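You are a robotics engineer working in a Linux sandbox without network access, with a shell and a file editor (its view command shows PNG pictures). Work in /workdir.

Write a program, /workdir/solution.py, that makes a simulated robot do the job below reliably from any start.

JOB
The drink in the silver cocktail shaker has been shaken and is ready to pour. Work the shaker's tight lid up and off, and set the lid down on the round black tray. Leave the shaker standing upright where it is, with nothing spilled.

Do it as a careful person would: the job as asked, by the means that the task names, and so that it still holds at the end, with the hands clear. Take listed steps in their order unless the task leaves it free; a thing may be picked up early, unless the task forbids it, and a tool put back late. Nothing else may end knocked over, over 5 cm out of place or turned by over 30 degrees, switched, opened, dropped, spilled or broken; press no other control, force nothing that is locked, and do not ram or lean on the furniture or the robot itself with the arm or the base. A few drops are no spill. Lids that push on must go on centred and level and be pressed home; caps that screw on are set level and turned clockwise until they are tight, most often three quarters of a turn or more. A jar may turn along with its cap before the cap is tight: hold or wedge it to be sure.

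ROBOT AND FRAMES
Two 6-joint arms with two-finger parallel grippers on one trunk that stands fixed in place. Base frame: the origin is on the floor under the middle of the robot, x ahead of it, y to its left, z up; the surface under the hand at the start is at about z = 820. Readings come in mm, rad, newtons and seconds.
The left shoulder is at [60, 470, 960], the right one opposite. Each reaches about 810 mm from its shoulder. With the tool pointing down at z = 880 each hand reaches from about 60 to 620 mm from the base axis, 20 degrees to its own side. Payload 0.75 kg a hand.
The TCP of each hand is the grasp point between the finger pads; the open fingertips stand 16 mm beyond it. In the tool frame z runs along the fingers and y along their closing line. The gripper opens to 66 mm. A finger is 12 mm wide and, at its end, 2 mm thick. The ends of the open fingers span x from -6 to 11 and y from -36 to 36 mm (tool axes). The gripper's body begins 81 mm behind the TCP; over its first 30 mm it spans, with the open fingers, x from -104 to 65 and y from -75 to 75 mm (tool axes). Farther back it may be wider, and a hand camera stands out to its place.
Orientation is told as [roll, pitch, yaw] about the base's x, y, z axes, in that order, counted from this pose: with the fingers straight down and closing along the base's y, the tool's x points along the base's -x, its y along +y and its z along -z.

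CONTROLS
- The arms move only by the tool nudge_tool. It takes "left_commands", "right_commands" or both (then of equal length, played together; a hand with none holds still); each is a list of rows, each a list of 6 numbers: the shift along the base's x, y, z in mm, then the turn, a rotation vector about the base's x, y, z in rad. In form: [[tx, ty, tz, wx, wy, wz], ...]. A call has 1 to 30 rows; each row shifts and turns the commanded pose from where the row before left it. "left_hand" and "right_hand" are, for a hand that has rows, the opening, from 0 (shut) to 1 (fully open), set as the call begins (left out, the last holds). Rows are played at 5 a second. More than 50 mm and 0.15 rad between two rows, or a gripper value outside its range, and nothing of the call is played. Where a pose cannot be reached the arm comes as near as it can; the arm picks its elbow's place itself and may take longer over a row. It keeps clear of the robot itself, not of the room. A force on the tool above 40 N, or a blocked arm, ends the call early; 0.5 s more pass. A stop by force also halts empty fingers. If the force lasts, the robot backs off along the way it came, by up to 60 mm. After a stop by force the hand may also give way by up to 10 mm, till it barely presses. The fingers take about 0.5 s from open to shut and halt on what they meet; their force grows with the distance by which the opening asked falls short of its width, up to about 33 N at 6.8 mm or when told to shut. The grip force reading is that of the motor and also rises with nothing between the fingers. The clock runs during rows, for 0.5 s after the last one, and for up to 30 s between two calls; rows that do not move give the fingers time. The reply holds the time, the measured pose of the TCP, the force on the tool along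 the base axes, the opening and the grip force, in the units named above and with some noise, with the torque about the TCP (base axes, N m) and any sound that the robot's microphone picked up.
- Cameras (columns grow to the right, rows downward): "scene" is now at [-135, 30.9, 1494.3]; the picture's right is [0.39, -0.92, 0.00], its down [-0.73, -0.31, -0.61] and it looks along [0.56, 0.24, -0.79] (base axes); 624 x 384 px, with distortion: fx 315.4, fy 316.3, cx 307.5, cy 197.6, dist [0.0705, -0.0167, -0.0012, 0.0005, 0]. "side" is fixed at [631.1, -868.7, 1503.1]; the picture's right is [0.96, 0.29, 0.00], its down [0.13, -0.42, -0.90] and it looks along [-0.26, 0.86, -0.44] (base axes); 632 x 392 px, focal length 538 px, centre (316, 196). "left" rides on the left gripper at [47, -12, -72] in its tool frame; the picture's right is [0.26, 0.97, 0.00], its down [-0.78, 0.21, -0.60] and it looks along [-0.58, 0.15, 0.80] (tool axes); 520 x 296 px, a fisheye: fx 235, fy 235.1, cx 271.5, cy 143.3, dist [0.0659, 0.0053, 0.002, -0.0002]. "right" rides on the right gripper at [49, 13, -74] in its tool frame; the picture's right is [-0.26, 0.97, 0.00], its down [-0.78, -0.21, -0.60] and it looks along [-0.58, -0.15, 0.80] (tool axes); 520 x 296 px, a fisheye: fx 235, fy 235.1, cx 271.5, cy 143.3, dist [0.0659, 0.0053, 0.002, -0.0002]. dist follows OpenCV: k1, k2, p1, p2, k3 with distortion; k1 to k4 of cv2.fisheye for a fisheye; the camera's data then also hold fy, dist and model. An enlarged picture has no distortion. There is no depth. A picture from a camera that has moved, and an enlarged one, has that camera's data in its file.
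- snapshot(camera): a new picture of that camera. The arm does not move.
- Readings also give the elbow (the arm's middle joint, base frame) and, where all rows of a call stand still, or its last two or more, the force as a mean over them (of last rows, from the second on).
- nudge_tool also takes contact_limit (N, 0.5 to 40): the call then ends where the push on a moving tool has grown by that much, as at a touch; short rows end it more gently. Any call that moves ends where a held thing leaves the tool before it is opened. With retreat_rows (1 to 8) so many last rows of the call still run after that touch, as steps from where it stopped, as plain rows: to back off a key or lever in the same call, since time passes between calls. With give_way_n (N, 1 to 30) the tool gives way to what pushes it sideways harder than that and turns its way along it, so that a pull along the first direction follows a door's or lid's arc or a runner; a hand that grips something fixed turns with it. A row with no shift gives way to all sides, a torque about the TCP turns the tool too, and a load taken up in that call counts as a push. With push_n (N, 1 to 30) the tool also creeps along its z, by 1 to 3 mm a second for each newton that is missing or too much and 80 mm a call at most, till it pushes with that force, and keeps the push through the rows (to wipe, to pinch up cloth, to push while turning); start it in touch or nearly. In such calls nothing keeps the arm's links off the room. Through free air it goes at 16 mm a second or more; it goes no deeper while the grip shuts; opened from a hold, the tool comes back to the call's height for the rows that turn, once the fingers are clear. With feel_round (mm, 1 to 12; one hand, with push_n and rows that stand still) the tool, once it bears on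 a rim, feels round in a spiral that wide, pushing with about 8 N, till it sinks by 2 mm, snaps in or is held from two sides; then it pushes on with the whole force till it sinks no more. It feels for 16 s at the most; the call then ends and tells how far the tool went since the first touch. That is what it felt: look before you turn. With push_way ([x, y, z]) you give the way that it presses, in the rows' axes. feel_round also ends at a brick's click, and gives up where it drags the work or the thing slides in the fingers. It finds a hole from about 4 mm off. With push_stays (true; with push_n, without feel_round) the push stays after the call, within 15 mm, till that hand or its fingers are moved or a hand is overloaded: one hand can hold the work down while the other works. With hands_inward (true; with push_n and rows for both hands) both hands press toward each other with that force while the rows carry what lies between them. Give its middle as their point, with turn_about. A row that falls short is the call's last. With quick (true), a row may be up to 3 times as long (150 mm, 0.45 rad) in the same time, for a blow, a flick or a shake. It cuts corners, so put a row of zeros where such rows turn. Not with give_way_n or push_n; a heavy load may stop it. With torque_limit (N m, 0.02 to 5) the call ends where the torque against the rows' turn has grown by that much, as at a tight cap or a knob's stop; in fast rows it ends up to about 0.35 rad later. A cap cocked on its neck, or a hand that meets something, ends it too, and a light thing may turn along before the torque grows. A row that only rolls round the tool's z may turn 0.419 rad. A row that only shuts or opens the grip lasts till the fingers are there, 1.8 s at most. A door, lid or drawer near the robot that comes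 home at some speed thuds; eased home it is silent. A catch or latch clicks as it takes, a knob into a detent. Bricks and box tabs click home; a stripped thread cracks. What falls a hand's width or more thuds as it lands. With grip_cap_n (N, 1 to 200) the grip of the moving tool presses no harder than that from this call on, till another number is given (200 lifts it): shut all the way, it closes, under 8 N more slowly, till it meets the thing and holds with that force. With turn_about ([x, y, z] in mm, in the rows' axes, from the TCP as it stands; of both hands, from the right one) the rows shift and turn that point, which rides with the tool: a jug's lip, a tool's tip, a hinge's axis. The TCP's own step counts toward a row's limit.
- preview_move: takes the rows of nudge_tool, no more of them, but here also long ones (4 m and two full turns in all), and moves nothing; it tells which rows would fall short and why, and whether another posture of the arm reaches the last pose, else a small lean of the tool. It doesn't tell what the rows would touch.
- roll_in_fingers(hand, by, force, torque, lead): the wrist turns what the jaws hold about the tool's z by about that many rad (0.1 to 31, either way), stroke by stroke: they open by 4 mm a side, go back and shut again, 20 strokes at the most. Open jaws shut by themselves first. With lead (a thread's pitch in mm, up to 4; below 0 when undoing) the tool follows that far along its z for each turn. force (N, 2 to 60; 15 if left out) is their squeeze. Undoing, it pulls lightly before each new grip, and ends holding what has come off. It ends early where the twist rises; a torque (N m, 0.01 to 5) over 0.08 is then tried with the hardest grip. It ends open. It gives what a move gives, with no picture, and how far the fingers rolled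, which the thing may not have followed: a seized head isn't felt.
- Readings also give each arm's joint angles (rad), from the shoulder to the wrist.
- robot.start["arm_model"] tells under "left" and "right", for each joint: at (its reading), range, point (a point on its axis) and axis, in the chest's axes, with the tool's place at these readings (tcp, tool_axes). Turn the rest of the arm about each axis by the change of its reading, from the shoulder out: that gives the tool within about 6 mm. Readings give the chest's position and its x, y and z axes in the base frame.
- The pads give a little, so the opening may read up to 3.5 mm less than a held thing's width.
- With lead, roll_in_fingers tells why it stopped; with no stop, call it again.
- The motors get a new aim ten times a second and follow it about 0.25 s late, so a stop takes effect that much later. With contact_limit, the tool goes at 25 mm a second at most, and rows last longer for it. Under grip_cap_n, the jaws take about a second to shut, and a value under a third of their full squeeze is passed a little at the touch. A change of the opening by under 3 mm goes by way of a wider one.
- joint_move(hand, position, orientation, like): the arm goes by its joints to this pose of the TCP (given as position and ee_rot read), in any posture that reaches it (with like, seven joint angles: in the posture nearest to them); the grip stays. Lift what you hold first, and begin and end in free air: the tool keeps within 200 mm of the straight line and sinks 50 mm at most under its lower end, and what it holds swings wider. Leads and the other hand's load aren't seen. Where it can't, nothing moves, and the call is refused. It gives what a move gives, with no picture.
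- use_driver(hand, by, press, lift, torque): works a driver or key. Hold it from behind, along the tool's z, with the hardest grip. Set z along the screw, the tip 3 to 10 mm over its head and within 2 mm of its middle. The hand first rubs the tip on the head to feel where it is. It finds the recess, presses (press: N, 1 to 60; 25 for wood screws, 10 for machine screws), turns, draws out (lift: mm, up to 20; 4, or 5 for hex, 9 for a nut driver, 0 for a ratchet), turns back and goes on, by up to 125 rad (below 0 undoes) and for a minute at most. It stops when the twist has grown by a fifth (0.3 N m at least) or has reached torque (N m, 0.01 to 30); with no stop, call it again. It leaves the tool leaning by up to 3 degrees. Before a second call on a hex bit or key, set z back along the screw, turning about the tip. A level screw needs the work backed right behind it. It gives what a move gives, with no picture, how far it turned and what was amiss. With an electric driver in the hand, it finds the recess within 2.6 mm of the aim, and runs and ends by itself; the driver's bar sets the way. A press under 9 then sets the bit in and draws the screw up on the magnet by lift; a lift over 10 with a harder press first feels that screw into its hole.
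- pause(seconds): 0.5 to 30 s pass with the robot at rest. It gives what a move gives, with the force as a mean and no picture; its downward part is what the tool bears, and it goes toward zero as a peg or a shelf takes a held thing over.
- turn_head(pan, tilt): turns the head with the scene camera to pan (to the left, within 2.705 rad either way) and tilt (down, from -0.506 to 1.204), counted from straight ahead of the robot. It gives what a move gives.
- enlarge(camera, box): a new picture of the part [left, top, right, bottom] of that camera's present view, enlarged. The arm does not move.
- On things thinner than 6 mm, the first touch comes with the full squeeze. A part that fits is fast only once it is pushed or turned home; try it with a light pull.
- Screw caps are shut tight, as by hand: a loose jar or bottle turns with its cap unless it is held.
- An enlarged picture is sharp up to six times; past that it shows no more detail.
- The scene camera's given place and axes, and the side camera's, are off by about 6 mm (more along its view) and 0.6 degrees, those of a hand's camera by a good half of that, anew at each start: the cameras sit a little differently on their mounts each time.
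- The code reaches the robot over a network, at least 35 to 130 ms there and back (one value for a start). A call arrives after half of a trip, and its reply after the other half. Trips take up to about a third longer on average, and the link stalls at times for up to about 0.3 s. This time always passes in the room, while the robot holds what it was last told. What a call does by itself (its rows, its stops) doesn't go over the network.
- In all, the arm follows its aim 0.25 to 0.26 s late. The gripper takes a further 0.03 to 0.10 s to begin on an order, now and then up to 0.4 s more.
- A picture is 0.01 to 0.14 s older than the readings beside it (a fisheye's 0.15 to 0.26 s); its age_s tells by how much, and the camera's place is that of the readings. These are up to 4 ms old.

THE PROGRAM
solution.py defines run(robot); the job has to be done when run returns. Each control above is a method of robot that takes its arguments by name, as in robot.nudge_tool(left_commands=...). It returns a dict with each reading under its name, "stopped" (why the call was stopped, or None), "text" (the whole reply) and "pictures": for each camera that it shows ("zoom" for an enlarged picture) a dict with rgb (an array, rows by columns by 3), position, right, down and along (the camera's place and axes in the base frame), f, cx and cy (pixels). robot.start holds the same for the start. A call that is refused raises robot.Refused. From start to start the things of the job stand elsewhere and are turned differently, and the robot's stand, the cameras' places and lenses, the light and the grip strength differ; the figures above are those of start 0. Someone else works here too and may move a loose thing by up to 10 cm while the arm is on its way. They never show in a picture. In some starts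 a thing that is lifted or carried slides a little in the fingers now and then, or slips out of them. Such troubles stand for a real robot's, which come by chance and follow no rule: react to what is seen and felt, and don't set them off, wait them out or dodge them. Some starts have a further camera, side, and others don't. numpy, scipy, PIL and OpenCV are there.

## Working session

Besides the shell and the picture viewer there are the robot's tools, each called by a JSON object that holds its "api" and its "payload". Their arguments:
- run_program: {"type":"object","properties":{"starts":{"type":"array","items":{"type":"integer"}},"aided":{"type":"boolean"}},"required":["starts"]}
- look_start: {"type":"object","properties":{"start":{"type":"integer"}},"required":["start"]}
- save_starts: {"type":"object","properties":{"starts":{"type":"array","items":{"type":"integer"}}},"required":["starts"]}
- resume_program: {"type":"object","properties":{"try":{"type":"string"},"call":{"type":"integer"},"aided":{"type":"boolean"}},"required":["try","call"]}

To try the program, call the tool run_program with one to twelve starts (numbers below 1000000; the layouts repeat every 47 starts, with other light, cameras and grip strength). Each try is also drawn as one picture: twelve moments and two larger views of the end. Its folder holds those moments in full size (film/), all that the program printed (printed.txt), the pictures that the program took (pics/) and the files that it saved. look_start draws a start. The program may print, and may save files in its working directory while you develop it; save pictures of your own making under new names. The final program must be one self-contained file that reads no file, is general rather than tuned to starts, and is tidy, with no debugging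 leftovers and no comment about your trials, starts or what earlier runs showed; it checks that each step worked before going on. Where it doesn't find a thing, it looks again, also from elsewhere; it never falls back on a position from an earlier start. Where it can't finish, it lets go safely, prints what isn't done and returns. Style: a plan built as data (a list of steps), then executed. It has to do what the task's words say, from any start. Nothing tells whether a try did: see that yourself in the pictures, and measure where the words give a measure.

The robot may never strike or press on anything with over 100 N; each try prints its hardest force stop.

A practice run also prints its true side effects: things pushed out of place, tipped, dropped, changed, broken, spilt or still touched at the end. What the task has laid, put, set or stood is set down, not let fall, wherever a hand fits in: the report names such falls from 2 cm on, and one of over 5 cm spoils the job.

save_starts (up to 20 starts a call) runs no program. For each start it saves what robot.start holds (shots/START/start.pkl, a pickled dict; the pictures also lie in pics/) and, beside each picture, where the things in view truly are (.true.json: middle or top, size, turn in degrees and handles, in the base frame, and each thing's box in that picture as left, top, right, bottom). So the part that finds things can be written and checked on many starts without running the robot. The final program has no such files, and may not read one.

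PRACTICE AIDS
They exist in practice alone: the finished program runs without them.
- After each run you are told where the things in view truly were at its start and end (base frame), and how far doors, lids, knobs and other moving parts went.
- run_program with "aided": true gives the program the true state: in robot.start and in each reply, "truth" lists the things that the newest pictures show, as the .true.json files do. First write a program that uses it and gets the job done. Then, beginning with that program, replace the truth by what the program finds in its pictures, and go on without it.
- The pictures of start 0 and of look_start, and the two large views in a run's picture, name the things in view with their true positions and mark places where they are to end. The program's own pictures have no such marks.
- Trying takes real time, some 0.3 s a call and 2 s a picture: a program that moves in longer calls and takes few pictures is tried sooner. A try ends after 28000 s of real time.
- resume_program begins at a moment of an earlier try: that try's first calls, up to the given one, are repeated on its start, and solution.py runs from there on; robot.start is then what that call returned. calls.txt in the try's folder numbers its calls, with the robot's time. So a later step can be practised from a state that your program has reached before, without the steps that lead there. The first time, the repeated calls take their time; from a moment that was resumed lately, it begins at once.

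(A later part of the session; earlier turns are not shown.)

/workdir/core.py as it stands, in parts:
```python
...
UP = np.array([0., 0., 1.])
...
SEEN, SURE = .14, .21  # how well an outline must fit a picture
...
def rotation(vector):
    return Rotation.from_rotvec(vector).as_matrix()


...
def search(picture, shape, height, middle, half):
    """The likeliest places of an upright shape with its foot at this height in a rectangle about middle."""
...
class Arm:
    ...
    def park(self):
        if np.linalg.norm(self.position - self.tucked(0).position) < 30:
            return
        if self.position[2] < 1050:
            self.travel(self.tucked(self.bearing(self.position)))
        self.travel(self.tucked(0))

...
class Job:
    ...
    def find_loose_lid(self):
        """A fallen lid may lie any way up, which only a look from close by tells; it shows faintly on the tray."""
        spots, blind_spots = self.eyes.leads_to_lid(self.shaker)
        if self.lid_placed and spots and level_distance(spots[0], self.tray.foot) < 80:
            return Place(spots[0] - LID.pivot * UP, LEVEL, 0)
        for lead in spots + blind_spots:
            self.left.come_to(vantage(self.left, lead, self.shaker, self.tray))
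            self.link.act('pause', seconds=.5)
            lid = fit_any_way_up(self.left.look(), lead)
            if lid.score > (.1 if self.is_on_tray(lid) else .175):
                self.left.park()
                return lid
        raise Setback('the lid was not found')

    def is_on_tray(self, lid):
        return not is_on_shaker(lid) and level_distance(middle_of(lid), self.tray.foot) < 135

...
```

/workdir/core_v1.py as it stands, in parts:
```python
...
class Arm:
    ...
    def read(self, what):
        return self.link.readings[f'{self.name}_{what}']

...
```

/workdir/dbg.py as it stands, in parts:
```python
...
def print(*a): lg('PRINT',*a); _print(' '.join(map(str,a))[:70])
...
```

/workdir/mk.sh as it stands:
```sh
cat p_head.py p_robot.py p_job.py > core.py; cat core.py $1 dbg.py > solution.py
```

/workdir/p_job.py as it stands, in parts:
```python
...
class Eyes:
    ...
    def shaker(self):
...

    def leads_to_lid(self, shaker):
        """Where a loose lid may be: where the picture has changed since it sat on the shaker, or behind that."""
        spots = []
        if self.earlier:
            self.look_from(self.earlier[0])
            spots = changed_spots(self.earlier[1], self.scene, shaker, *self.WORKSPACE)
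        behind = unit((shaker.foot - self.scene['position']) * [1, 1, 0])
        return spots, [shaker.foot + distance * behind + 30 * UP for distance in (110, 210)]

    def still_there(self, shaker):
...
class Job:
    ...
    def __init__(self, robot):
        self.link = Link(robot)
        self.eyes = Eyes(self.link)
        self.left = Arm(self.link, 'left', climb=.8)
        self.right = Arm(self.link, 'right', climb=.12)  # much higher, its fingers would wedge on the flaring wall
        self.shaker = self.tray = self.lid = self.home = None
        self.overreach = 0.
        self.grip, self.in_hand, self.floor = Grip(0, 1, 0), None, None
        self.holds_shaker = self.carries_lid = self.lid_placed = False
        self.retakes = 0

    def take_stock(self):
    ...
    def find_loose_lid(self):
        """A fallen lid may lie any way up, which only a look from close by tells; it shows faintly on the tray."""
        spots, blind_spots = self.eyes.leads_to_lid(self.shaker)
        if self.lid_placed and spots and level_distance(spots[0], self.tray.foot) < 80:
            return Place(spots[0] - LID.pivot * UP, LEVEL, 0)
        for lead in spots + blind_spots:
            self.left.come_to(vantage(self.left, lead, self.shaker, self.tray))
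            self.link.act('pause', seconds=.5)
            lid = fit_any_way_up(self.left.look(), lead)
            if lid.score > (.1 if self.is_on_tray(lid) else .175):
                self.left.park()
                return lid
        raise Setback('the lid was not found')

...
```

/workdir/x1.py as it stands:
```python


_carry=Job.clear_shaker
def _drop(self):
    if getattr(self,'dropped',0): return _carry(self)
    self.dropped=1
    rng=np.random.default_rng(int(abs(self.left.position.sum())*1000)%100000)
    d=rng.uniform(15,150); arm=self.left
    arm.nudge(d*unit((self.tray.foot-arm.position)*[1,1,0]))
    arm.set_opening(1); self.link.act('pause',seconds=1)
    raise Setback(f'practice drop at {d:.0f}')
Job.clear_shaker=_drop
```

{"api": "run_program", "payload": {"starts": [3,127,128,129,141,143,144,146,147,149,150,151], "aided": true}}

```text
start 3: the program ran to its end; ended at 216 s after 155 calls; force stops 0; side effects: none; picture: runs/045_start3/film.png
truly, at the start (base frame, mm): cocktail shaker middle [490.0, -73.0, 903.0], turned 159.0 degrees; round tray middle [677.0, 335.0, 832.0], turned -93.0 degrees; shaker lid middle [490.0, -73.0, 1005.0], turned 159.0 degrees; cocktail cherry middle [629.0, -202.0, 833.0], turned 60.0 degrees; cocktail cherry middle [629.0, -134.0, 833.0], turned -40.0 degrees; garnish dish middle [645.0, -170.0, 835.0], turned -88.0 degrees; cocktail cherry middle [661.0, -236.0, 833.0], turned 110.0 degrees; cocktail cherry middle [661.0, -168.0, 833.0], turned 10.0 degrees; cocktail cherry middle [661.0, -100.0, 833.0], turned -90.0 degrees
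truly, at the end (base frame, mm): cocktail shaker middle [495.0, -74.0, 903.0], turned 146.0 degrees; round tray middle [677.0, 335.0, 832.0], turned -93.0 degrees; sugar glass middle [491.0, 650.0, 855.0], turned -90.0 degrees; bar spoon middle [605.0, -490.0, 824.0], turned -88.0 degrees; muddler middle [665.0, -470.0, 834.0], turned -93.0 degrees; shaker lid middle [663.0, 321.0, 852.0], turned -179.0 degrees
truly, parts that move: right glass cupboard door turns from 0 (shut) to 108 (open) degrees: 0 at the start, 0 to 0 on the way, 0 at the end
Could not work the lid off: stopped in row 2 (left hand): the held thi
Done: the lid is set down on the tray and the shaker stands open.

start 127: the program ran to its end; ended at 170 s after 119 calls; force stops 0; side effects: none; picture: runs/045_start127/film.png
truly, at the start (base frame, mm): cocktail shaker middle [519.0, 47.0, 903.0], turned 160.0 degrees; round tray middle [563.0, 357.0, 832.0], turned 6.0 degrees; shaker lid middle [519.0, 47.0, 1005.0], turned 160.0 degrees; cocktail cherry middle [579.0, -134.0, 833.0], turned -40.0 degrees; cocktail cherry middle [579.0, -202.0, 833.0], turned 60.0 degrees; garnish dish middle [595.0, -170.0, 835.0], turned -88.0 degrees; cocktail cherry middle [611.0, -100.0, 833.0], turned -90.0 degrees; cocktail cherry middle [611.0, -168.0, 833.0], turned 10.0 degrees; shot glass middle [634.0, 110.0, 850.0], turned -90.0 degrees; cocktail cherry middle [611.0, -236.0, 833.0], turned 110.0 degrees; shot glass middle [634.0, 30.0, 850.0], turned -90.0 degrees
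truly, at the end (base frame, mm): cocktail shaker middle [527.0, 47.0, 903.0], turned 152.0 degrees; round tray middle [563.0, 357.0, 832.0], turned 6.0 degrees; sugar glass middle [429.0, 650.0, 855.0], turned -90.0 degrees; shaker lid middle [557.0, 361.0, 852.0], turned -179.0 degrees; bar spoon middle [555.0, -490.0, 824.0], turned -88.0 degrees; muddler middle [615.0, -470.0, 834.0], turned -93.0 degrees; teaspoon middle [574.0, 650.0, 827.0], turned -10.0 degrees; jigger middle [580.0, -735.0, 864.0], turned -90.0 degrees; ice bucket handle middle [496.0, 871.0, 987.0], turned to 93.0 degrees (shut 93.0, open -93.0); cocktail cherry middle [611.0, -236.0, 833.0], turned 110.0 degrees
truly, parts that move: ice bucket handle turns from 93 (shut) to -93 (open) degrees: 93 at the start, 93 to 93 on the way, 93 at the end; right glass cupboard door turns from 0 (shut) to 108 (open) degrees: 0 at the start, 0 to 0 on the way, 0 at the end
Done: the lid is set down on the tray and the shaker stands open.

start 128: the program ran to its end; ended at 147 s after 109 calls; force stops 0; side effects: none; picture: runs/045_start128/film.png
truly, at the start (base frame, mm): cocktail shaker middle [342.0, 143.0, 903.0], turned 130.0 degrees; round tray middle [426.0, 439.0, 832.0], turned 91.0 degrees; shaker lid middle [342.0, 143.0, 1005.0], turned 130.0 degrees; shot glass middle [541.0, 160.0, 850.0], turned -90.0 degrees; bar spoon middle [555.0, -440.0, 824.0], turned -88.0 degrees; shot glass middle [541.0, 80.0, 850.0], turned -90.0 degrees; sugar glass middle [336.0, 700.0, 855.0], turned -90.0 degrees
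truly, at the end (base frame, mm): cocktail shaker middle [342.0, 143.0, 903.0], turned 127.0 degrees; round tray middle [426.0, 439.0, 832.0], turned 91.0 degrees; shaker lid middle [417.0, 446.0, 852.0], turned 167.0 degrees; bar spoon middle [555.0, -440.0, 824.0], turned -88.0 degrees; sugar glass middle [336.0, 700.0, 855.0], turned -90.0 degrees; muddler middle [615.0, -420.0, 834.0], turned -93.0 degrees; teaspoon middle [481.0, 700.0, 827.0], turned -10.0 degrees; cocktail glass middle [626.0, 700.0, 890.0], turned -90.0 degrees; jigger middle [580.0, -685.0, 864.0], turned -90.0 degrees
truly, parts that move: right glass cupboard door turns from 0 (shut) to 108 (open) degrees: 0 at the start, 0 to 0 on the way, 0 at the end; left glass cupboard door turns from 0 (shut) to 108 (open) degrees: 0 at the start, 0 to 0 on the way, 0 at the end
Done: the lid is set down on the tray and the shaker stands open.

start 129: the program ran to its end; ended at 155 s after 115 calls; force stops 0; side effects: none; picture: runs/045_start129/film.png
truly, at the start (base frame, mm): cocktail shaker middle [551.0, 11.0, 903.0], turned 171.0 degrees; round tray middle [461.0, 353.0, 832.0], turned -94.0 degrees; shaker lid middle [551.0, 11.0, 1005.0], turned 171.0 degrees; shot glass middle [635.0, 71.0, 850.0], turned -90.0 degrees; shot glass middle [635.0, -9.0, 850.0], turned -90.0 degrees
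truly, at the end (base frame, mm): cocktail shaker middle [552.0, 13.0, 903.0], turned 172.0 degrees; round tray middle [461.0, 353.0, 832.0], turned -94.0 degrees; shaker lid middle [461.0, 365.0, 852.0], turned -159.0 degrees; sugar glass middle [430.0, 611.0, 855.0], turned -90.0 degrees; bar spoon middle [605.0, -490.0, 824.0], turned -88.0 degrees; teaspoon middle [575.0, 611.0, 827.0], turned -10.0 degrees; muddler middle [665.0, -470.0, 834.0], turned -93.0 degrees; cocktail glass middle [720.0, 611.0, 890.0], turned -90.0 degrees
truly, parts that move: right glass cupboard door turns from 0 (shut) to 108 (open) degrees: 0 at the start, 0 to 0 on the way, 0 at the end; left glass cupboard door turns from 0 (shut) to 108 (open) degrees: 0 at the start, 0 to 0 on the way, 0 at the end
Done: the lid is set down on the tray and the shaker stands open.

start 141: the program ran to its end; ended at 158 s after 110 calls; force stops 0; side effects: none; picture: runs/045_start141/film.png
truly, at the start (base frame, mm): cocktail shaker middle [358.0, -3.0, 903.0], turned 94.0 degrees; round tray middle [447.0, 285.0, 832.0], turned -95.0 degrees; shaker lid middle [358.0, -3.0, 1005.0], turned 94.0 degrees; shot glass middle [585.0, 18.0, 850.0], turned -90.0 degrees; shot glass middle [585.0, -62.0, 850.0], turned -90.0 degrees; cocktail cherry middle [579.0, -184.0, 833.0], turned -40.0 degrees; cocktail cherry middle [579.0, -252.0, 833.0], turned 60.0 degrees
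truly, at the end (base frame, mm): cocktail shaker middle [362.0, -1.0, 903.0], turned 88.0 degrees; round tray middle [447.0, 285.0, 832.0], turned -95.0 degrees; sugar glass middle [380.0, 558.0, 855.0], turned -90.0 degrees; shaker lid middle [431.0, 268.0, 852.0], turned 112.0 degrees; teaspoon middle [525.0, 558.0, 827.0], turned -10.0 degrees; bar spoon middle [555.0, -540.0, 824.0], turned -88.0 degrees; cocktail glass middle [670.0, 558.0, 890.0], turned -90.0 degrees; muddler middle [615.0, -520.0, 834.0], turned -93.0 degrees; ice bucket handle middle [496.0, 821.0, 987.0], turned to 93.0 degrees (shut 93.0, open -93.0); cocktail cherry middle [611.0, -286.0, 833.0], turned 110.0 degrees; cocktail cherry middle [579.0, -252.0, 833.0], turned 60.0 degrees; tongs middle [360.0, 773.0, 835.0], turned -87.0 degrees
truly, parts that move: ice bucket handle turns from 93 (shut) to -93 (open) degrees: 93 at the start, 93 to 93 on the way, 93 at the end; right glass cupboard door turns from 0 (shut) to 108 (open) degrees: 0 at the start, 0 to 0 on the way, 0 at the end; left glass cupboard door turns from 0 (shut) to 108 (open) degrees: 0 at the start, 0 to 0 on the way, 0 at the end
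Done: the lid is set down on the tray and the shaker stands open.

start 143: the program ran to its end; ended at 166 s after 116 calls; force stops 0; side effects: none; picture: runs/045_start143/film.png
truly, at the start (base frame, mm): cocktail shaker middle [356.0, 82.0, 903.0], turned -140.0 degrees; round tray middle [602.0, 366.0, 832.0], turned 96.0 degrees; shaker lid middle [356.0, 82.0, 1005.0], turned -140.0 degrees; shot glass middle [585.0, 136.0, 850.0], turned -90.0 degrees; shot glass middle [585.0, 56.0, 850.0], turned -90.0 degrees; cocktail cherry middle [579.0, -134.0, 833.0], turned -40.0 degrees; cocktail cherry middle [611.0, -100.0, 833.0], turned -90.0 degrees; cocktail cherry middle [579.0, -202.0, 833.0], turned 60.0 degrees; garnish dish middle [595.0, -170.0, 835.0], turned -88.0 degrees; cocktail cherry middle [611.0, -168.0, 833.0], turned 10.0 degrees
truly, at the end (base frame, mm): cocktail shaker middle [362.0, 85.0, 903.0], turned -146.0 degrees; round tray middle [602.0, 366.0, 832.0], turned 96.0 degrees; bar spoon middle [555.0, -490.0, 824.0], turned -88.0 degrees; sugar glass middle [380.0, 676.0, 855.0], turned -90.0 degrees; shaker lid middle [584.0, 365.0, 852.0], turned -116.0 degrees; muddler middle [615.0, -470.0, 834.0], turned -93.0 degrees; teaspoon middle [525.0, 676.0, 827.0], turned -10.0 degrees; cocktail glass middle [670.0, 676.0, 890.0], turned -90.0 degrees; jigger middle [580.0, -735.0, 864.0], turned -90.0 degrees; ice bucket handle middle [496.0, 871.0, 987.0], turned to 93.0 degrees (shut 93.0, open -93.0); cocktail cherry middle [611.0, -236.0, 833.0], turned 110.0 degrees
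truly, parts that move: ice bucket handle turns from 93 (shut) to -93 (open) degrees: 93 at the start, 93 to 93 on the way, 93 at the end; right glass cupboard door turns from 0 (shut) to 108 (open) degrees: 0 at the start, 0 to 0 on the way, 0 at the end
Done: the lid is set down on the tray and the shaker stands open.

start 144: the program ran to its end; ended at 161 s after 120 calls; force stops 0; side effects: none; picture: runs/045_start144/film.png
truly, at the start (base frame, mm): cocktail shaker middle [490.0, -73.0, 903.0], turned 158.0 degrees; round tray middle [677.0, 335.0, 832.0], turned -93.0 degrees; shaker lid middle [490.0, -73.0, 1005.0], turned 158.0 degrees; cocktail cherry middle [629.0, -202.0, 833.0], turned 60.0 degrees; cocktail cherry middle [629.0, -134.0, 833.0], turned -40.0 degrees; garnish dish middle [645.0, -170.0, 835.0], turned -88.0 degrees; cocktail cherry middle [661.0, -168.0, 833.0], turned 10.0 degrees; cocktail cherry middle [661.0, -236.0, 833.0], turned 110.0 degrees
truly, at the end (base frame, mm): cocktail shaker middle [495.0, -72.0, 903.0], turned 147.0 degrees; round tray middle [677.0, 335.0, 832.0], turned -93.0 degrees; sugar glass middle [491.0, 650.0, 855.0], turned -90.0 degrees; bar spoon middle [605.0, -490.0, 824.0], turned -88.0 degrees; muddler middle [665.0, -470.0, 834.0], turned -93.0 degrees; shaker lid middle [659.0, 330.0, 852.0], turned -178.0 degrees
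truly, parts that move: right glass cupboard door turns from 0 (shut) to 108 (open) degrees: 0 at the start, 0 to 0 on the way, 0 at the end
Done: the lid is set down on the tray and the shaker stands open.

start 146: the program ran to its end; ended at 145 s after 107 calls; force stops 0; side effects: none; picture: runs/045_start146/film.png
truly, at the start (base frame, mm): cocktail shaker middle [402.0, -36.0, 903.0], turned 117.0 degrees; round tray middle [530.0, 264.0, 832.0], turned -11.0 degrees; shaker lid middle [402.0, -36.0, 1005.0], turned 117.0 degrees; shot glass middle [635.0, 17.0, 850.0], turned -90.0 degrees; cocktail cherry middle [629.0, -184.0, 833.0], turned -40.0 degrees; cocktail cherry middle [629.0, -252.0, 833.0], turned 60.0 degrees
truly, at the end (base frame, mm): cocktail shaker middle [403.0, -34.0, 903.0], turned 118.0 degrees; round tray middle [530.0, 264.0, 832.0], turned -11.0 degrees; sugar glass middle [430.0, 557.0, 855.0], turned -90.0 degrees; shaker lid middle [524.0, 282.0, 852.0], turned 148.0 degrees; teaspoon middle [575.0, 557.0, 827.0], turned -10.0 degrees; bar spoon middle [605.0, -540.0, 824.0], turned -88.0 degrees; ice bucket handle middle [546.0, 821.0, 987.0], turned to 93.0 degrees (shut 93.0, open -93.0); cocktail glass middle [720.0, 557.0, 890.0], turned -90.0 degrees; muddler middle [665.0, -520.0, 834.0], turned -93.0 degrees; tongs middle [410.0, 772.0, 835.0], turned -87.0 degrees
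truly, parts that move: ice bucket handle turns from 93 (shut) to -93 (open) degrees: 93 at the start, 93 to 93 on the way, 93 at the end; right glass cupboard door turns from 0 (shut) to 108 (open) degrees: 0 at the start, 0 to 0 on the way, 0 at the end
Done: the lid is set down on the tray and the shaker stands open.

start 147: the program ran to its end; ended at 164 s after 113 calls; force stops 0; side effects: none; picture: runs/045_start147/film.png
truly, at the start (base frame, mm): cocktail shaker middle [422.0, 107.0, 903.0], turned 173.0 degrees; round tray middle [475.0, 427.0, 832.0], turned -177.0 degrees; shaker lid middle [422.0, 107.0, 1005.0], turned 173.0 degrees; cocktail cherry middle [629.0, -134.0, 833.0], turned -40.0 degrees; shot glass middle [635.0, 77.0, 850.0], turned -90.0 degrees; shot glass middle [635.0, 157.0, 850.0], turned -90.0 degrees; cocktail cherry middle [629.0, -202.0, 833.0], turned 60.0 degrees
truly, at the end (base frame, mm): cocktail shaker middle [421.0, 110.0, 903.0], turned 179.0 degrees; round tray middle [475.0, 427.0, 832.0], turned -177.0 degrees; shaker lid middle [468.0, 448.0, 852.0], turned -142.0 degrees; sugar glass middle [430.0, 697.0, 855.0], turned -90.0 degrees; bar spoon middle [605.0, -490.0, 824.0], turned -88.0 degrees; muddler middle [665.0, -470.0, 834.0], turned -93.0 degrees; teaspoon middle [575.0, 697.0, 827.0], turned -10.0 degrees
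truly, parts that move: right glass cupboard door turns from 0 (shut) to 108 (open) degrees: 0 at the start, 0 to 0 on the way, 0 at the end; ice bucket handle turns from 93 (shut) to -93 (open) degrees: 93 at the start, 93 to 93 on the way, 93 at the end
Done: the lid is set down on the tray and the shaker stands open.

start 149: the program ran to its end; ended at 155 s after 117 calls; force stops 0; side effects: none; picture: runs/045_start149/film.png
truly, at the start (base frame, mm): cocktail shaker middle [430.0, 186.0, 903.0], turned 147.0 degrees; round tray middle [529.0, 463.0, 832.0], turned -177.0 degrees; shaker lid middle [430.0, 186.0, 1005.0], turned 147.0 degrees; shot glass middle [635.0, 187.0, 850.0], turned -90.0 degrees; shot glass middle [635.0, 107.0, 850.0], turned -90.0 degrees
truly, at the end (base frame, mm): cocktail shaker middle [428.0, 193.0, 903.0], turned 155.0 degrees; round tray middle [529.0, 463.0, 832.0], turned -177.0 degrees; shaker lid middle [527.0, 473.0, 852.0], turned -170.0 degrees; bar spoon middle [605.0, -440.0, 824.0], turned -88.0 degrees; sugar glass middle [430.0, 727.0, 855.0], turned -90.0 degrees; muddler middle [665.0, -420.0, 834.0], turned -93.0 degrees; jigger middle [630.0, -685.0, 864.0], turned -90.0 degrees
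Done: the lid is set down on the tray and the shaker stands open.

start 150: the program ran to its end; ended at 231 s after 162 calls; force stops 1, the hardest at 40 N; side effects: none; picture: runs/045_start150/film.png
truly, at the start (base frame, mm): cocktail shaker middle [512.0, -126.0, 903.0], turned 106.0 degrees; round tray middle [532.0, 278.0, 832.0], turned 176.0 degrees; shaker lid middle [512.0, -126.0, 1005.0], turned 106.0 degrees; shot glass middle [635.0, 23.0, 850.0], turned -90.0 degrees; shot glass middle [635.0, -57.0, 850.0], turned -90.0 degrees
truly, at the end (base frame, mm): cocktail shaker middle [512.0, -123.0, 903.0], turned 110.0 degrees; round tray middle [532.0, 278.0, 832.0], turned 176.0 degrees; sugar glass middle [430.0, 563.0, 855.0], turned -90.0 degrees; bar spoon middle [605.0, -540.0, 824.0], turned -88.0 degrees; shaker lid middle [527.0, 263.0, 852.0], turned 142.0 degrees; teaspoon middle [575.0, 563.0, 827.0], turned -10.0 degrees; muddler middle [665.0, -520.0, 834.0], turned -93.0 degrees; ice bucket handle middle [546.0, 821.0, 987.0], turned to 93.0 degrees (shut 93.0, open -93.0); cocktail glass middle [720.0, 563.0, 890.0], turned -90.0 degrees; cocktail cherry middle [629.0, -252.0, 833.0], turned 60.0 degrees
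truly, parts that move: ice bucket handle turns from 93 (shut) to -93 (open) degrees: 93 at the start, 93 to 93 on the way, 93 at the end; right glass cupboard door turns from 0 (shut) to 108 (open) degrees: 0 at the start, 0 to 0 on the way, 0 at the end
Could not work the lid off: stopped in row 4 (left hand): the held thi
Done: the lid is set down on the tray and the shaker stands open.

start 151: the program ran to its end; ended at 172 s after 121 calls; force stops 0; side effects: none; picture: runs/045_start151/film.png
truly, at the start (base frame, mm): cocktail shaker middle [430.0, -6.0, 903.0], turned 110.0 degrees; round tray middle [505.0, 295.0, 832.0], turned 174.0 degrees; shaker lid middle [430.0, -6.0, 1005.0], turned 110.0 degrees; shot glass middle [635.0, 49.0, 850.0], turned -90.0 degrees
truly, at the end (base frame, mm): cocktail shaker middle [439.0, -4.0, 903.0], turned 104.0 degrees; round tray middle [505.0, 295.0, 832.0], turned 174.0 degrees; sugar glass middle [430.0, 589.0, 855.0], turned -90.0 degrees; shaker lid middle [486.0, 311.0, 852.0], turned 141.0 degrees; bar spoon middle [605.0, -490.0, 824.0], turned -88.0 degrees; teaspoon middle [575.0, 589.0, 827.0], turned -10.0 degrees; muddler middle [665.0, -470.0, 834.0], turned -93.0 degrees; cocktail glass middle [720.0, 589.0, 890.0], turned -90.0 degrees
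truly, parts that move: right glass cupboard door turns from 0 (shut) to 108 (open) degrees: 0 at the start, 0 to 0 on the way, 0 at the end
Done: the lid is set down on the tray and the shaker stands open.
```

```bash
cd /workdir; sed -n '349,358p' runs/040_start3/log.txt | cut -c1-120; sed -n '132,140p' runs/040_start3/calls.txt | cut -c1-100; echo; grep -n -B14 -A4 'STOP=.*force' runs/045_start150/log.txt | cut -c1-190 | head -40
```

```text
===== stand_back
===== take_stock
[135] joint_move t=187.7
    r c[ 310.4 -255.1 1160. ] p[ 313.3 -252.1 1146.5] F[ 1.9  4.4 -7.6] w65.9 g0.1 q[ 0. 56. -0.]
    T shaker[495.0, -75.0, 903.0] y146.0 t0
[136] joint_move t=189.3
    r c[ 390. -470. 1160.] p[ 393.4 -468.2 1149.3] F[ 4.1  0.7 -3.9] w65.9 g0.2 q[ 0. 56. -0.]
[137] snapshot t=None scene
>> search 20 [  0.   0. 100.] [([670, 330], 0.49), ([625, 330], 0.2), ([655, 285], 0.11)]
[138] snapshot t=None scene
132 182.6 s nudge_tool
133 183.8 s nudge_tool
134 185.1 s nudge_tool
135 187.7 s joint_move
136 189.3 s joint_move
137 189.3 s snapshot
138 191.1 s snapshot
139 193.2 s enlarge
140 194.6 s enlarge

114-    r c[-0.5 -0.4 -2. ] p[ 495.4 -110.2  856.8] F[ 3.7 -0.1 13.1] w63.8 g27.4 q[  0. -35.  -7.]
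115-    T shaker[512.0, -122.0, 903.0] y108.0 t0 er lid[512.0, -122.0, 1005.0] y108.0 t0
116-[44] nudge_tool t=68.8
117-    l c[-0.8  0.9  6. ] p[ 526.4 -107.6 1007.8] F[-0.7  0.1 -4.6] w32.0 g27.8 q[-0. 28.  3.]
118-    r c[-0.5 -0.4 -2. ] p[ 495.3 -110.   856.9] F[-2.9 -1.8 13. ] w63.8 g27.9 q[  0. -35.  -7.]
119-    T shaker[512.0, -122.0, 903.0] y109.0 t1 er lid[512.0, -121.0, 1005.0] y109.0 t1
120-[45] nudge_tool t=70.0
121-    l c[-0.8  0.9  6. ] p[ 525.4 -106.9 1007.9] F[-0.4 -1.3 -5.1] w32.0 g27.8 q[-0. 30.  3.]
122-    r c[-0.5 -0.4 -2. ] p[ 495.2 -109.9  856.9] F[-0.5 -1.3 13. ] w63.9 g27.1 q[  0. -35.  -7.]
123-    T shaker[512.0, -121.0, 903.0] y109.0 t1 er lid[511.0, -120.0, 1005.0] y109.0 t1
124-[46] nudge_tool t=71.2
125-    l c[-0.8  0.9  6. ] p[ 524.9 -106.4 1008.1] F[-2.3  1.  -7.8] w32.0 g28.3 q[-0. 30.  3.]
126-    r c[-0.5 -0.4 -2. ] p[ 495.  -109.7  856.8] F[ 3.6  3.1 16.7] w63.9 g27.6 q[  0. -35.  -7.]
127-    T shaker[512.0, -121.0, 903.0] y109.0 t1 er lid[510.0, -119.0, 1005.0] y109.0 t1
128:[47] nudge_tool t=72.5 STOP=stopped in row 3 (left hand): the force on the tool passed its limit at 40 N (the readings are from after the stop); the commanded pose is now the measured on
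129-    l c[-0.8  0.9  6. ] p[ 525.1 -106.4 1008. ] F[-11.2  13.8  -2.9] w31.8 g28.2 q[ 0. 27.  2.]
130-    r c[0. 0. 0.] p[ 494.9 -109.8  857. ] F[2.6 2.1 0.9] w63.9 g27.3 q[  0. -35.  -7.]
131-    T shaker[512.0, -121.0, 903.0] y109.0 t1 er lid[511.0, -120.0, 1005.0] y109.0 t1
132-    # stopped in row 3 (left hand): the force on the tool passed its limit at 40 N (the readings are from after the stop); the commanded pose is now the measured one
```

{"api": "resume_program", "payload": {"try": "040_start3", "call": 136, "aided": true}}

```text
start 3: the program ran to its end; ended at 1071 s after 220 calls; force stops 0; side effects: none; picture: runs/046_start3/film.png
truly, at the start (base frame, mm): cocktail shaker middle [490.0, -73.0, 903.0], turned 159.0 degrees; round tray middle [677.0, 335.0, 832.0], turned -93.0 degrees; shaker lid middle [490.0, -73.0, 1005.0], turned 159.0 degrees; cocktail cherry middle [629.0, -202.0, 833.0], turned 60.0 degrees; cocktail cherry middle [629.0, -134.0, 833.0], turned -40.0 degrees; garnish dish middle [645.0, -170.0, 835.0], turned -88.0 degrees; cocktail cherry middle [661.0, -236.0, 833.0], turned 110.0 degrees; cocktail cherry middle [661.0, -168.0, 833.0], turned 10.0 degrees; cocktail cherry middle [661.0, -100.0, 833.0], turned -90.0 degrees
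truly, at the end (base frame, mm): cocktail shaker middle [495.0, -72.0, 903.0], turned 147.0 degrees; round tray middle [677.0, 335.0, 832.0], turned -93.0 degrees; shaker lid middle [536.0, 19.0, 848.0], turned 143.0 degrees; shot glass middle [696.0, 30.0, 850.0], turned -90.0 degrees; cocktail cherry middle [661.0, -100.0, 833.0], turned -90.0 degrees; shot glass middle [696.0, 110.0, 850.0], turned -90.0 degrees; cocktail cherry middle [629.0, -134.0, 833.0], turned -40.0 degrees; garnish dish middle [645.0, -170.0, 835.0], turned -88.0 degrees; cocktail cherry middle [661.0, -168.0, 833.0], turned 10.0 degrees; cocktail cherry middle [629.0, -202.0, 833.0], turned 60.0 degrees; cocktail cherry middle [661.0, -236.0, 833.0], turned 110.0 degrees; bar spoon middle [605.0, -490.0, 824.0], turned -88.0 degrees; muddler middle [665.0, -470.0, 834.0], turned -93.0 degrees
truly, parts that move: right glass cupboard door turns from 0 (shut) to 108 (open) degrees: 0 at the start, 0 to 0 on the way, 0 at the end
Could not see how things stand: the lid was not found
Could not see how things stand: the lid was not found
Could not see how things stand: the lid was not found
Could not see how things stand: the lid was not found
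Could not see how things stand: the lid was not found
Could not see how things stand: the lid was not found
Could not see how things stand: the lid was not found
Could not see how things stand: the lid was not found
Could not see how things stand: the lid was not found
Could not see how things stand: the lid was not found
Could not see how things stand: the lid was not found
Could not see how things stand: the lid was not found
Could not see how things stand: the lid was not found
Not done: the lid was not seen resting on the tray.
```

```bash
cd /workdir; grep -E '^    T |>> any|>> spots|=====' runs/046_start3/log.txt | cut -c1-140 | head -24; sed -n '100,105p' runs/046_start3/calls.txt; ls runs/046_start3 | head -12
```

```text
===== stand_back
===== take_stock
    T shaker[495.0, -72.0, 903.0] y147.0 t0
===== find_loose_lid
    T shaker[495.0, -72.0, 903.0] y147.0 t0 er lid[536.0, 19.0, 848.0] y143.0 t0
>> any 0.121 [589.8 -52.8 884.2] tilt 30.0 head 127.0
>> any 0.106 [ 624.1 -105.8  844.5] tilt 118.0 head -70.0
>> any 0.104 [591.2 -64.6 862.3] tilt 14.0 head -95.0
>> any 0.105 [649.6 -82.8 843.7] tilt 128.0 head 85.0
>> any 0.102 [ 660.  -128.4  850.6] tilt 26.0 head 127.0
>> any 0.102 [ 685.9 -128.1  828.7] tilt 26.0 head -97.0
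===== SETBACK in find_loose_lid the lid was not found
===== SETBACK in take_stock the lid was not found
===== stand_back
===== take_stock
    T shaker[495.0, -72.0, 903.0] y147.0 t0
===== find_loose_lid
    T shaker[495.0, -72.0, 903.0] y147.0 t0 er lid[536.0, 19.0, 848.0] y143.0 t0
>> any 0.133 [591.2 -53.2 883.6] tilt 29.0 head 126.0
>> any 0.129 [589.4 -53.2 884.6] tilt 27.0 head 131.0
>> any 0.121 [600.9 -63.4 873.3] tilt 14.0 head 141.0
>> any 0.097 [ 665.8 -139.3  844.9] tilt 21.0 head 132.0
>> any 0.088 [ 641.9 -116.4  828.8] tilt 45.0 head 165.0
>> any 0.084 [ 661.7 -100.   827.8] tilt 134.0 head 92.0
100 140.2 s nudge_tool
101 141.9 s nudge_tool
102 142.0 s enlarge
103 144.8 s nudge_tool
104 145.9 s nudge_tool
105 147.7 s nudge_tool
calls.txt
film
film.png
fit004_01.jpg
fit005_02.jpg
fit005_03.jpg
fit006_04.jpg
fit007_05.jpg
fit011_06.jpg
fit016_07.jpg
fit021_08.jpg
fit022_09.jpg
```

```bash
cd /workdir; python - <<'EOF'
s=open('p_job.py').read()
def rep(a,b):
    global s
    assert s.count(a)==1,(a,s.count(a)); s=s.replace(a,b)
rep('''    def leads_to_lid(self, shaker):
        """Where a loose lid may be: where the picture has changed since it sat on the shaker, or behind that."""
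''','''    def leads_to_lid(self, shaker, misses):
        """Where a loose lid may be: where the picture has changed since it sat on the shaker, or out of sight.

        That is first of all behind the shaker and, after each search that has missed it, farther round.
        """
''')
rep('''        return spots, [shaker.foot + distance * behind + 30 * UP for distance in (110, 210)]
''','''        way = rotation(UP * .9 * ((misses + 1) // 2) * (-1) ** misses) @ behind
        return spots, [shaker.foot + distance * way + 30 * UP for distance in (110, 210)]
''')
rep("        self.retakes = 0\n","        self.retakes = self.misses = 0\n")
rep("""        spots, blind_spots = self.eyes.leads_to_lid(self.shaker)
""","""        spots, blind_spots = self.eyes.leads_to_lid(self.shaker, self.misses)
""")
rep("""        for lead in spots + blind_spots:
""","""        self.misses += 1
        for lead in spots + blind_spots:
""")
rep("""                self.left.park()
                return lid
""","""                self.misses -= 1
                self.left.park()
                return lid
""")
open('p_job.py','w').write(s)
EOF
sh mk.sh
```

```text
(no output)
```

{"api": "resume_program", "payload": {"try": "040_start3", "call": 136, "aided": true}}

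```text
start 3: the program ran to its end; ended at 1075 s after 280 calls; force stops 0; side effects: none; picture: runs/047_start3/film.png
truly, at the start (base frame, mm): cocktail shaker middle [490.0, -73.0, 903.0], turned 159.0 degrees; round tray middle [677.0, 335.0, 832.0], turned -93.0 degrees; shaker lid middle [490.0, -73.0, 1005.0], turned 159.0 degrees; cocktail cherry middle [629.0, -202.0, 833.0], turned 60.0 degrees; cocktail cherry middle [629.0, -134.0, 833.0], turned -40.0 degrees; garnish dish middle [645.0, -170.0, 835.0], turned -88.0 degrees; cocktail cherry middle [661.0, -236.0, 833.0], turned 110.0 degrees; cocktail cherry middle [661.0, -168.0, 833.0], turned 10.0 degrees; cocktail cherry middle [661.0, -100.0, 833.0], turned -90.0 degrees
truly, at the end (base frame, mm): cocktail shaker middle [495.0, -72.0, 903.0], turned 147.0 degrees; round tray middle [677.0, 335.0, 832.0], turned -93.0 degrees; sugar glass middle [491.0, 650.0, 855.0], turned -90.0 degrees; bar spoon middle [605.0, -490.0, 824.0], turned -88.0 degrees; muddler middle [665.0, -470.0, 834.0], turned -93.0 degrees
Could not see how things stand: the lid was not found
Could not see how things stand: joint_move was refused: it found no wa
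Could not lift the lid: stopped in row 12 (left hand): the held thing 
Could not carry the lid to the tray: stopped in row 10 (left hand): th
Could not go to the lid: the lid lies where the hand cannot take it
Could not go to the lid: the lid lies where the hand cannot take it
Could not go to the lid: the lid lies where the hand cannot take it
Could not go to the lid: the lid lies where the hand cannot take it
Could not go to the lid: the lid lies where the hand cannot take it
Could not go to the lid: the lid lies where the hand cannot take it
Could not go to the lid: the lid lies where the hand cannot take it
Could not go to the lid: the lid lies where the hand cannot take it
Not done: the lid was not seen resting on the tray.
```

```bash
cd /workdir; grep -E '^    T .*er lid|>> any|>> grip|=====|REFUSED|STOP|HEARD' runs/047_start3/log.txt | grep -v -E 'stand_back|take_stock$' | cut -c1-210 | awk 'NR>8' | head -75
```

```text
===== SETBACK in find_loose_lid the lid was not found
===== SETBACK in take_stock the lid was not found
===== find_loose_lid
    T shaker[495.0, -72.0, 903.0] y147.0 t0 er lid[536.0, 19.0, 848.0] y143.0 t0
>> any 0.135 [ 638.3 -260.   845.9] tilt 127.0 head 165.0
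>> any 0.115 [ 614.7 -227.6  873.2] tilt 106.0 head -92.0
>> any 0.109 [ 570.  -151.2  850. ] tilt 39.0 head 152.0
[31] joint_move REFUSED it found no way there; nothing moved
===== SETBACK in find_loose_lid joint_move was refused: it found no way there; nothing moved
===== SETBACK in take_stock joint_move was refused: it found no way there; nothing moved
===== find_loose_lid
    T shaker[495.0, -72.0, 903.0] y147.0 t0 er lid[536.0, 19.0, 848.0] y143.0 t0
>> any 0.316 [535.3  24.6 842.5] tilt 2.0 head 147.0
>> any 0.276 [536.7  23.4 839.7] tilt 5.0 head -53.0
>> any 0.245 [537.5  22.9 837.4] tilt 8.0 head -46.0
===== face_lid
>> grip 47.5 1 0 cost 0.17 lid [536.1  24.2 817.6] [ -3.   2. 100.]
    T shaker[495.0, -72.0, 903.0] y147.0 t0 er lid[536.0, 19.0, 848.0] y143.0 t0
===== grip_lid
    T shaker[495.0, -72.0, 903.0] y147.0 t0 er lid[537.0, 20.0, 849.0] y143.0 t0
===== lift_lid
    T shaker[495.0, -72.0, 903.0] y147.0 t0 er lid[538.0, 19.0, 849.0] y143.0 t0
[60] nudge_tool t=391.9 STOP=stopped in row 12 (left hand): the held thing left the tool; the commanded pose is now the measured one
    T shaker[495.0, -72.0, 903.0] y147.0 t0 er lid[537.0, 26.0, 848.0] y152.0 t0
===== SETBACK in lift_lid stopped in row 12 (left hand): the held thing left the tool; the commanded pose is now the measured one
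===== find_loose_lid
    T shaker[495.0, -72.0, 903.0] y147.0 t0 er lid[537.0, 26.0, 848.0] y152.0 t0
>> any 0.287 [540.1  29.3 838.4] tilt 1.0 head 173.0
>> any 0.226 [534.9  33.3 838.8] tilt 14.0 head 146.0
>> any 0.214 [543.   27.  830.9] tilt 10.0 head -35.0
===== face_lid
>> grip 47.5 1 0 cost 0.15 lid [540.6  29.2 813.4] [ -2.   0. 100.]
    T shaker[495.0, -72.0, 903.0] y147.0 t0 er lid[537.0, 26.0, 848.0] y152.0 t0
===== grip_lid
===== lift_lid
    T shaker[495.0, -72.0, 903.0] y147.0 t0 er lid[537.0, 25.0, 849.0] y152.0 t0
    T shaker[495.0, -72.0, 903.0] y147.0 t0 er lid[536.0, 27.0, 876.0] y154.0 t0
===== clear_shaker
===== carry_lid
[111] nudge_tool t=490.0 STOP=stopped in row 10 (left hand): the held thing left the tool; the commanded pose is now the measured one
    T shaker[495.0, -72.0, 903.0] y147.0 t0 er lid[625.0, 196.0, 868.0] y165.0 t22
===== SETBACK in carry_lid stopped in row 10 (left hand): the held thing left the tool; the commanded pose is now the measured one
===== find_loose_lid
    T shaker[495.0, -72.0, 903.0] y147.0 t0 er lid[625.0, 196.0, 868.0] y165.0 t22
>> any 0.107 [572.3 -47.6 874. ] tilt 165.0 head -124.0
>> any 0.088 [623.3 -70.6 842.2] tilt 135.0 head 151.0
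>> any 0.082 [630.8 -74.8 849.7] tilt 135.0 head -15.0
>> any 0.2 [719.8  30.2 825.3] tilt 120.0 head 172.0
>> any 0.169 [714.9  98.2 826.1] tilt 122.0 head 153.0
>> any 0.157 [642.8  68.  877.2] tilt 7.0 head 154.0
===== face_lid
===== SETBACK in face_lid the lid lies where the hand cannot take it
===== find_loose_lid
    T shaker[495.0, -72.0, 903.0] y147.0 t0 er lid[625.0, 196.0, 868.0] y165.0 t22
>> any 0.124 [584.5  -5.2 812.8] tilt 173.0 head 44.0
>> any 0.09 [627.5 -70.9 855.1] tilt 132.0 head -12.0
>> any 0.087 [628.7 -74.  853.6] tilt 131.0 head -17.0
>> any 0.2 [720.2  29.9 824.7] tilt 120.0 head 172.0
>> any 0.164 [714.4  98.  826.3] tilt 122.0 head 152.0
>> any 0.16 [642.8  68.1 877.2] tilt 6.0 head 153.0
===== face_lid
===== SETBACK in face_lid the lid lies where the hand cannot take it
===== find_loose_lid
    T shaker[495.0, -72.0, 903.0] y147.0 t0 er lid[625.0, 196.0, 868.0] y165.0 t22
>> any 0.096 [575.6 -52.  871.1] tilt 167.0 head -125.0
>> any 0.092 [631.4 -75.9 850.4] tilt 132.0 head -17.0
>> any 0.088 [608.9 -70.7 853.8] tilt 138.0 head 152.0
>> any 0.199 [719.8  30.5 825. ] tilt 121.0 head 172.0
>> any 0.163 [645.5  66.7 875.7] tilt 7.0 head 160.0
>> any 0.157 [713.3  99.1 827. ] tilt 122.0 head 152.0
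===== face_lid
===== SETBACK in face_lid the lid lies where the hand cannot take it
===== find_loose_lid
    T shaker[495.0, -72.0, 903.0] y147.0 t0 er lid[625.0, 196.0, 868.0] y165.0 t22
>> any 0.105 [574.8 -49.1 875. ] tilt 168.0 head -148.0
```

```bash
cd /workdir; cat > t31.py <<'EOF'
import glob,re,numpy as np
T=[];F=[]
for d in sorted(glob.glob('runs/0[2-4]*/log.txt')):
    truth=None;k=0;seen=set();spots=0;n=0
    for l in open(d):
        m=re.search(r'er lid\[([-\d.]+), ([-\d.]+), ([-\d.]+)\] y\S+ t(\d+)',l)
        if m: truth=np.array(list(map(float,m.groups())))
        if l.startswith('>> spots'): spots=l.count('array'); n=0
        if l.startswith('>> any'):
            if k%3==0 and truth is not None:
                m=re.match(r'>> any (\S+) \[\s*(\S+)\s+(\S+)\s+(\S+?)\s*\] tilt (\S+)',l)
                s,x,y,z,t=map(float,m.groups()); key=(round(x/15),round(y/15)); n+=1
                if key not in seen:
                    seen.add(key)
                    (T if np.hypot(x-truth[0],y-truth[1])<30 and truth[2]<900 else F).append((s,d.split('/')[1],int(x),int(y),int(t),int(truth[3]),'spot' if n<=spots else 'blind'))
            k+=1
print('true',len(T)); print(' '.join(f'{t[0]:.2f}{t[6][0]}' for t in sorted(T)))
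print([t for t in sorted(T) if t[6]=='blind'])
print('false',len(F)); print(sorted(F)[::-1][:10])
EOF
python t31.py; awk '/===== lift_lid/{c++} c==1' runs/047_start3/log.txt | head -14 | cut -c1-150
```

```text
true 39
0.14s 0.15b 0.16b 0.16b 0.17s 0.17b 0.18s 0.18s 0.19s 0.19b 0.20s 0.20s 0.20b 0.21b 0.22b 0.22b 0.22b 0.22s 0.23s 0.23b 0.23s 0.24b 0.24s 0.25b 0.25b 0.25s 0.25b 0.25b 0.27s 0.28s 0.28b 0.28b 0.29s 0.29s 0.30b 0.30s 0.31b 0.32b 0.35b
[(0.149, '021_start7', 522, 32, 134, 121, 'blind'), (0.158, '025_start20', 527, 405, 122, 121, 'blind'), (0.159, '025_start27', 550, 417, 119, 121, 'blind'), (0.167, '025_start8', 511, 444, 175, 180, 'blind'), (0.194, '025_start20', 489, 265, 121, 121, 'blind'), (0.205, '025_start6', 483, 410, 178, 180, 'blind'), (0.212, '025_start12', 610, 316, 176, 180, 'blind'), (0.216, '028_start14', 456, 133, 119, 121, 'blind'), (0.218, '024_start1', 513, 360, 4, 0, 'blind'), (0.22, '020_start23', 577, -1, 119, 121, 'blind'), (0.231, '025_start12', 590, 161, 99, 180, 'blind'), (0.243, '025_start27', 523, 66, 100, 121, 'blind'), (0.248, '025_start13', 654, 210, 135, 122, 'blind'), (0.248, '040_start3', 638, -50, 33, 31, 'blind'), (0.254, '021_start7', 503, 39, 123, 121, 'blind'), (0.254, '025_start8', 457, 296, 177, 180, 'blind'), (0.278, '025_start20', 436, 289, 124, 120, 'blind'), (0.285, '025_start4', 410, 121, 119, 121, 'blind'), (0.301, '020_start23', 588, 9, 121, 121, 'blind'), (0.308, '025_start6', 455, 239, 179, 180, 'blind'), (0.316, '047_start3', 535, 24, 2, 0, 'blind'), (0.346, '025_start13', 401, 55, 120, 118, 'blind')]
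false 33
[(0.254, '024_start4', 255, 330, 133, 0, 'blind'), (0.212, '020_start23', 662, 313, 36, 120, 'blind'), (0.2, '047_start3', 719, 30, 120, 22, 'blind'), (0.196, '024_start4', 245, 352, 135, 0, 'blind'), (0.192, '024_start4', 496, 2, 103, 0, 'blind'), (0.17, '024_start4', 276, 321, 119, 0, 'blind'), (0.167, '021_start7', 445, 15, 120, 121, 'blind'), (0.161, '025_start4', 655, 20, 110, 121, 'blind'), (0.159, '025_start4', 687, 94, 103, 121, 'blind'), (0.149, '025_start4', 654, 107, 106, 121, 'blind')]
===== lift_lid
[59] nudge_tool t=388.5
    l c[-1.8  0.9 -4.7] p[540.4  24.8 868.1] F[ 2.9 -4.3  5.8] w32.5 g33.0 q[ 0. 22.  2.]
    T shaker[495.0, -72.0, 903.0] y147.0 t0 er lid[538.0, 19.0, 849.0] y143.0 t0
[60] nudge_tool t=391.9 STOP=stopped in row 12 (left hand): the held thing left the tool; the commanded pose is now the measured one
    l c[ 0.  0. 80.] p[538.3  26.7 915.5] F[ 3.1 -3.6  1.1] w0.0 g25.3 q[-0. 34.  3.]
    T shaker[495.0, -72.0, 903.0] y147.0 t0 er lid[537.0, 26.0, 848.0] y152.0 t0
    # stopped in row 12 (left hand): the held thing left the tool; the commanded pose is now the measured one
===== SETBACK in lift_lid stopped in row 12 (left hand): the held thing left the tool; the commanded pose is now the measured one
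PRINT Could not lift the lid: stopped in row 12 (left hand): the held thing left the tool; the commanded pose is now the measured one
===== stand_back
[61] nudge_tool t=393.0
    l c[ 1.5 -1.4  6. ] p[538.9  25.2 916.7] F[ 1.  -1.4 -1.3] w0.0 g25.7 q[ 0. 33.  2.]
[62] nudge_tool t=395.0
```

```bash
cd /workdir; python - <<'EOF'
s=open('p_job.py').read()
def rep(a,b):
    global s
    assert s.count(a)==1,(a,s.count(a)); s=s.replace(a,b)
rep("""        for lead in spots + blind_spots:
""","""        for lead, needed in [(spot, .175) for spot in spots] + [(spot, SURE) for spot in blind_spots]:
""")
rep("(.1 if self.is_on_tray(lid) else .175)","(.1 if self.is_on_tray(lid) else needed)")
open('p_job.py','w').write(s)
EOF
sh mk.sh x1.py; sed -n '/def find_loose_lid/,/was not found/p' core.py
```

```text
    def find_loose_lid(self):
        """A fallen lid may lie any way up, which only a look from close by tells; it shows faintly on the tray."""
        spots, blind_spots = self.eyes.leads_to_lid(self.shaker, self.misses)
        if self.lid_placed and spots and level_distance(spots[0], self.tray.foot) < 80:
            return Place(spots[0] - LID.pivot * UP, LEVEL, 0)
        self.misses += 1
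        for lead, needed in [(spot, .175) for spot in spots] + [(spot, SURE) for spot in blind_spots]:
            self.left.come_to(vantage(self.left, lead, self.shaker, self.tray))
            self.link.act('pause', seconds=.5)
            lid = fit_any_way_up(self.left.look(), lead)
            if lid.score > (.1 if self.is_on_tray(lid) else needed):
                self.misses -= 1
                self.left.park()
                return lid
        raise Setback('the lid was not found')
```

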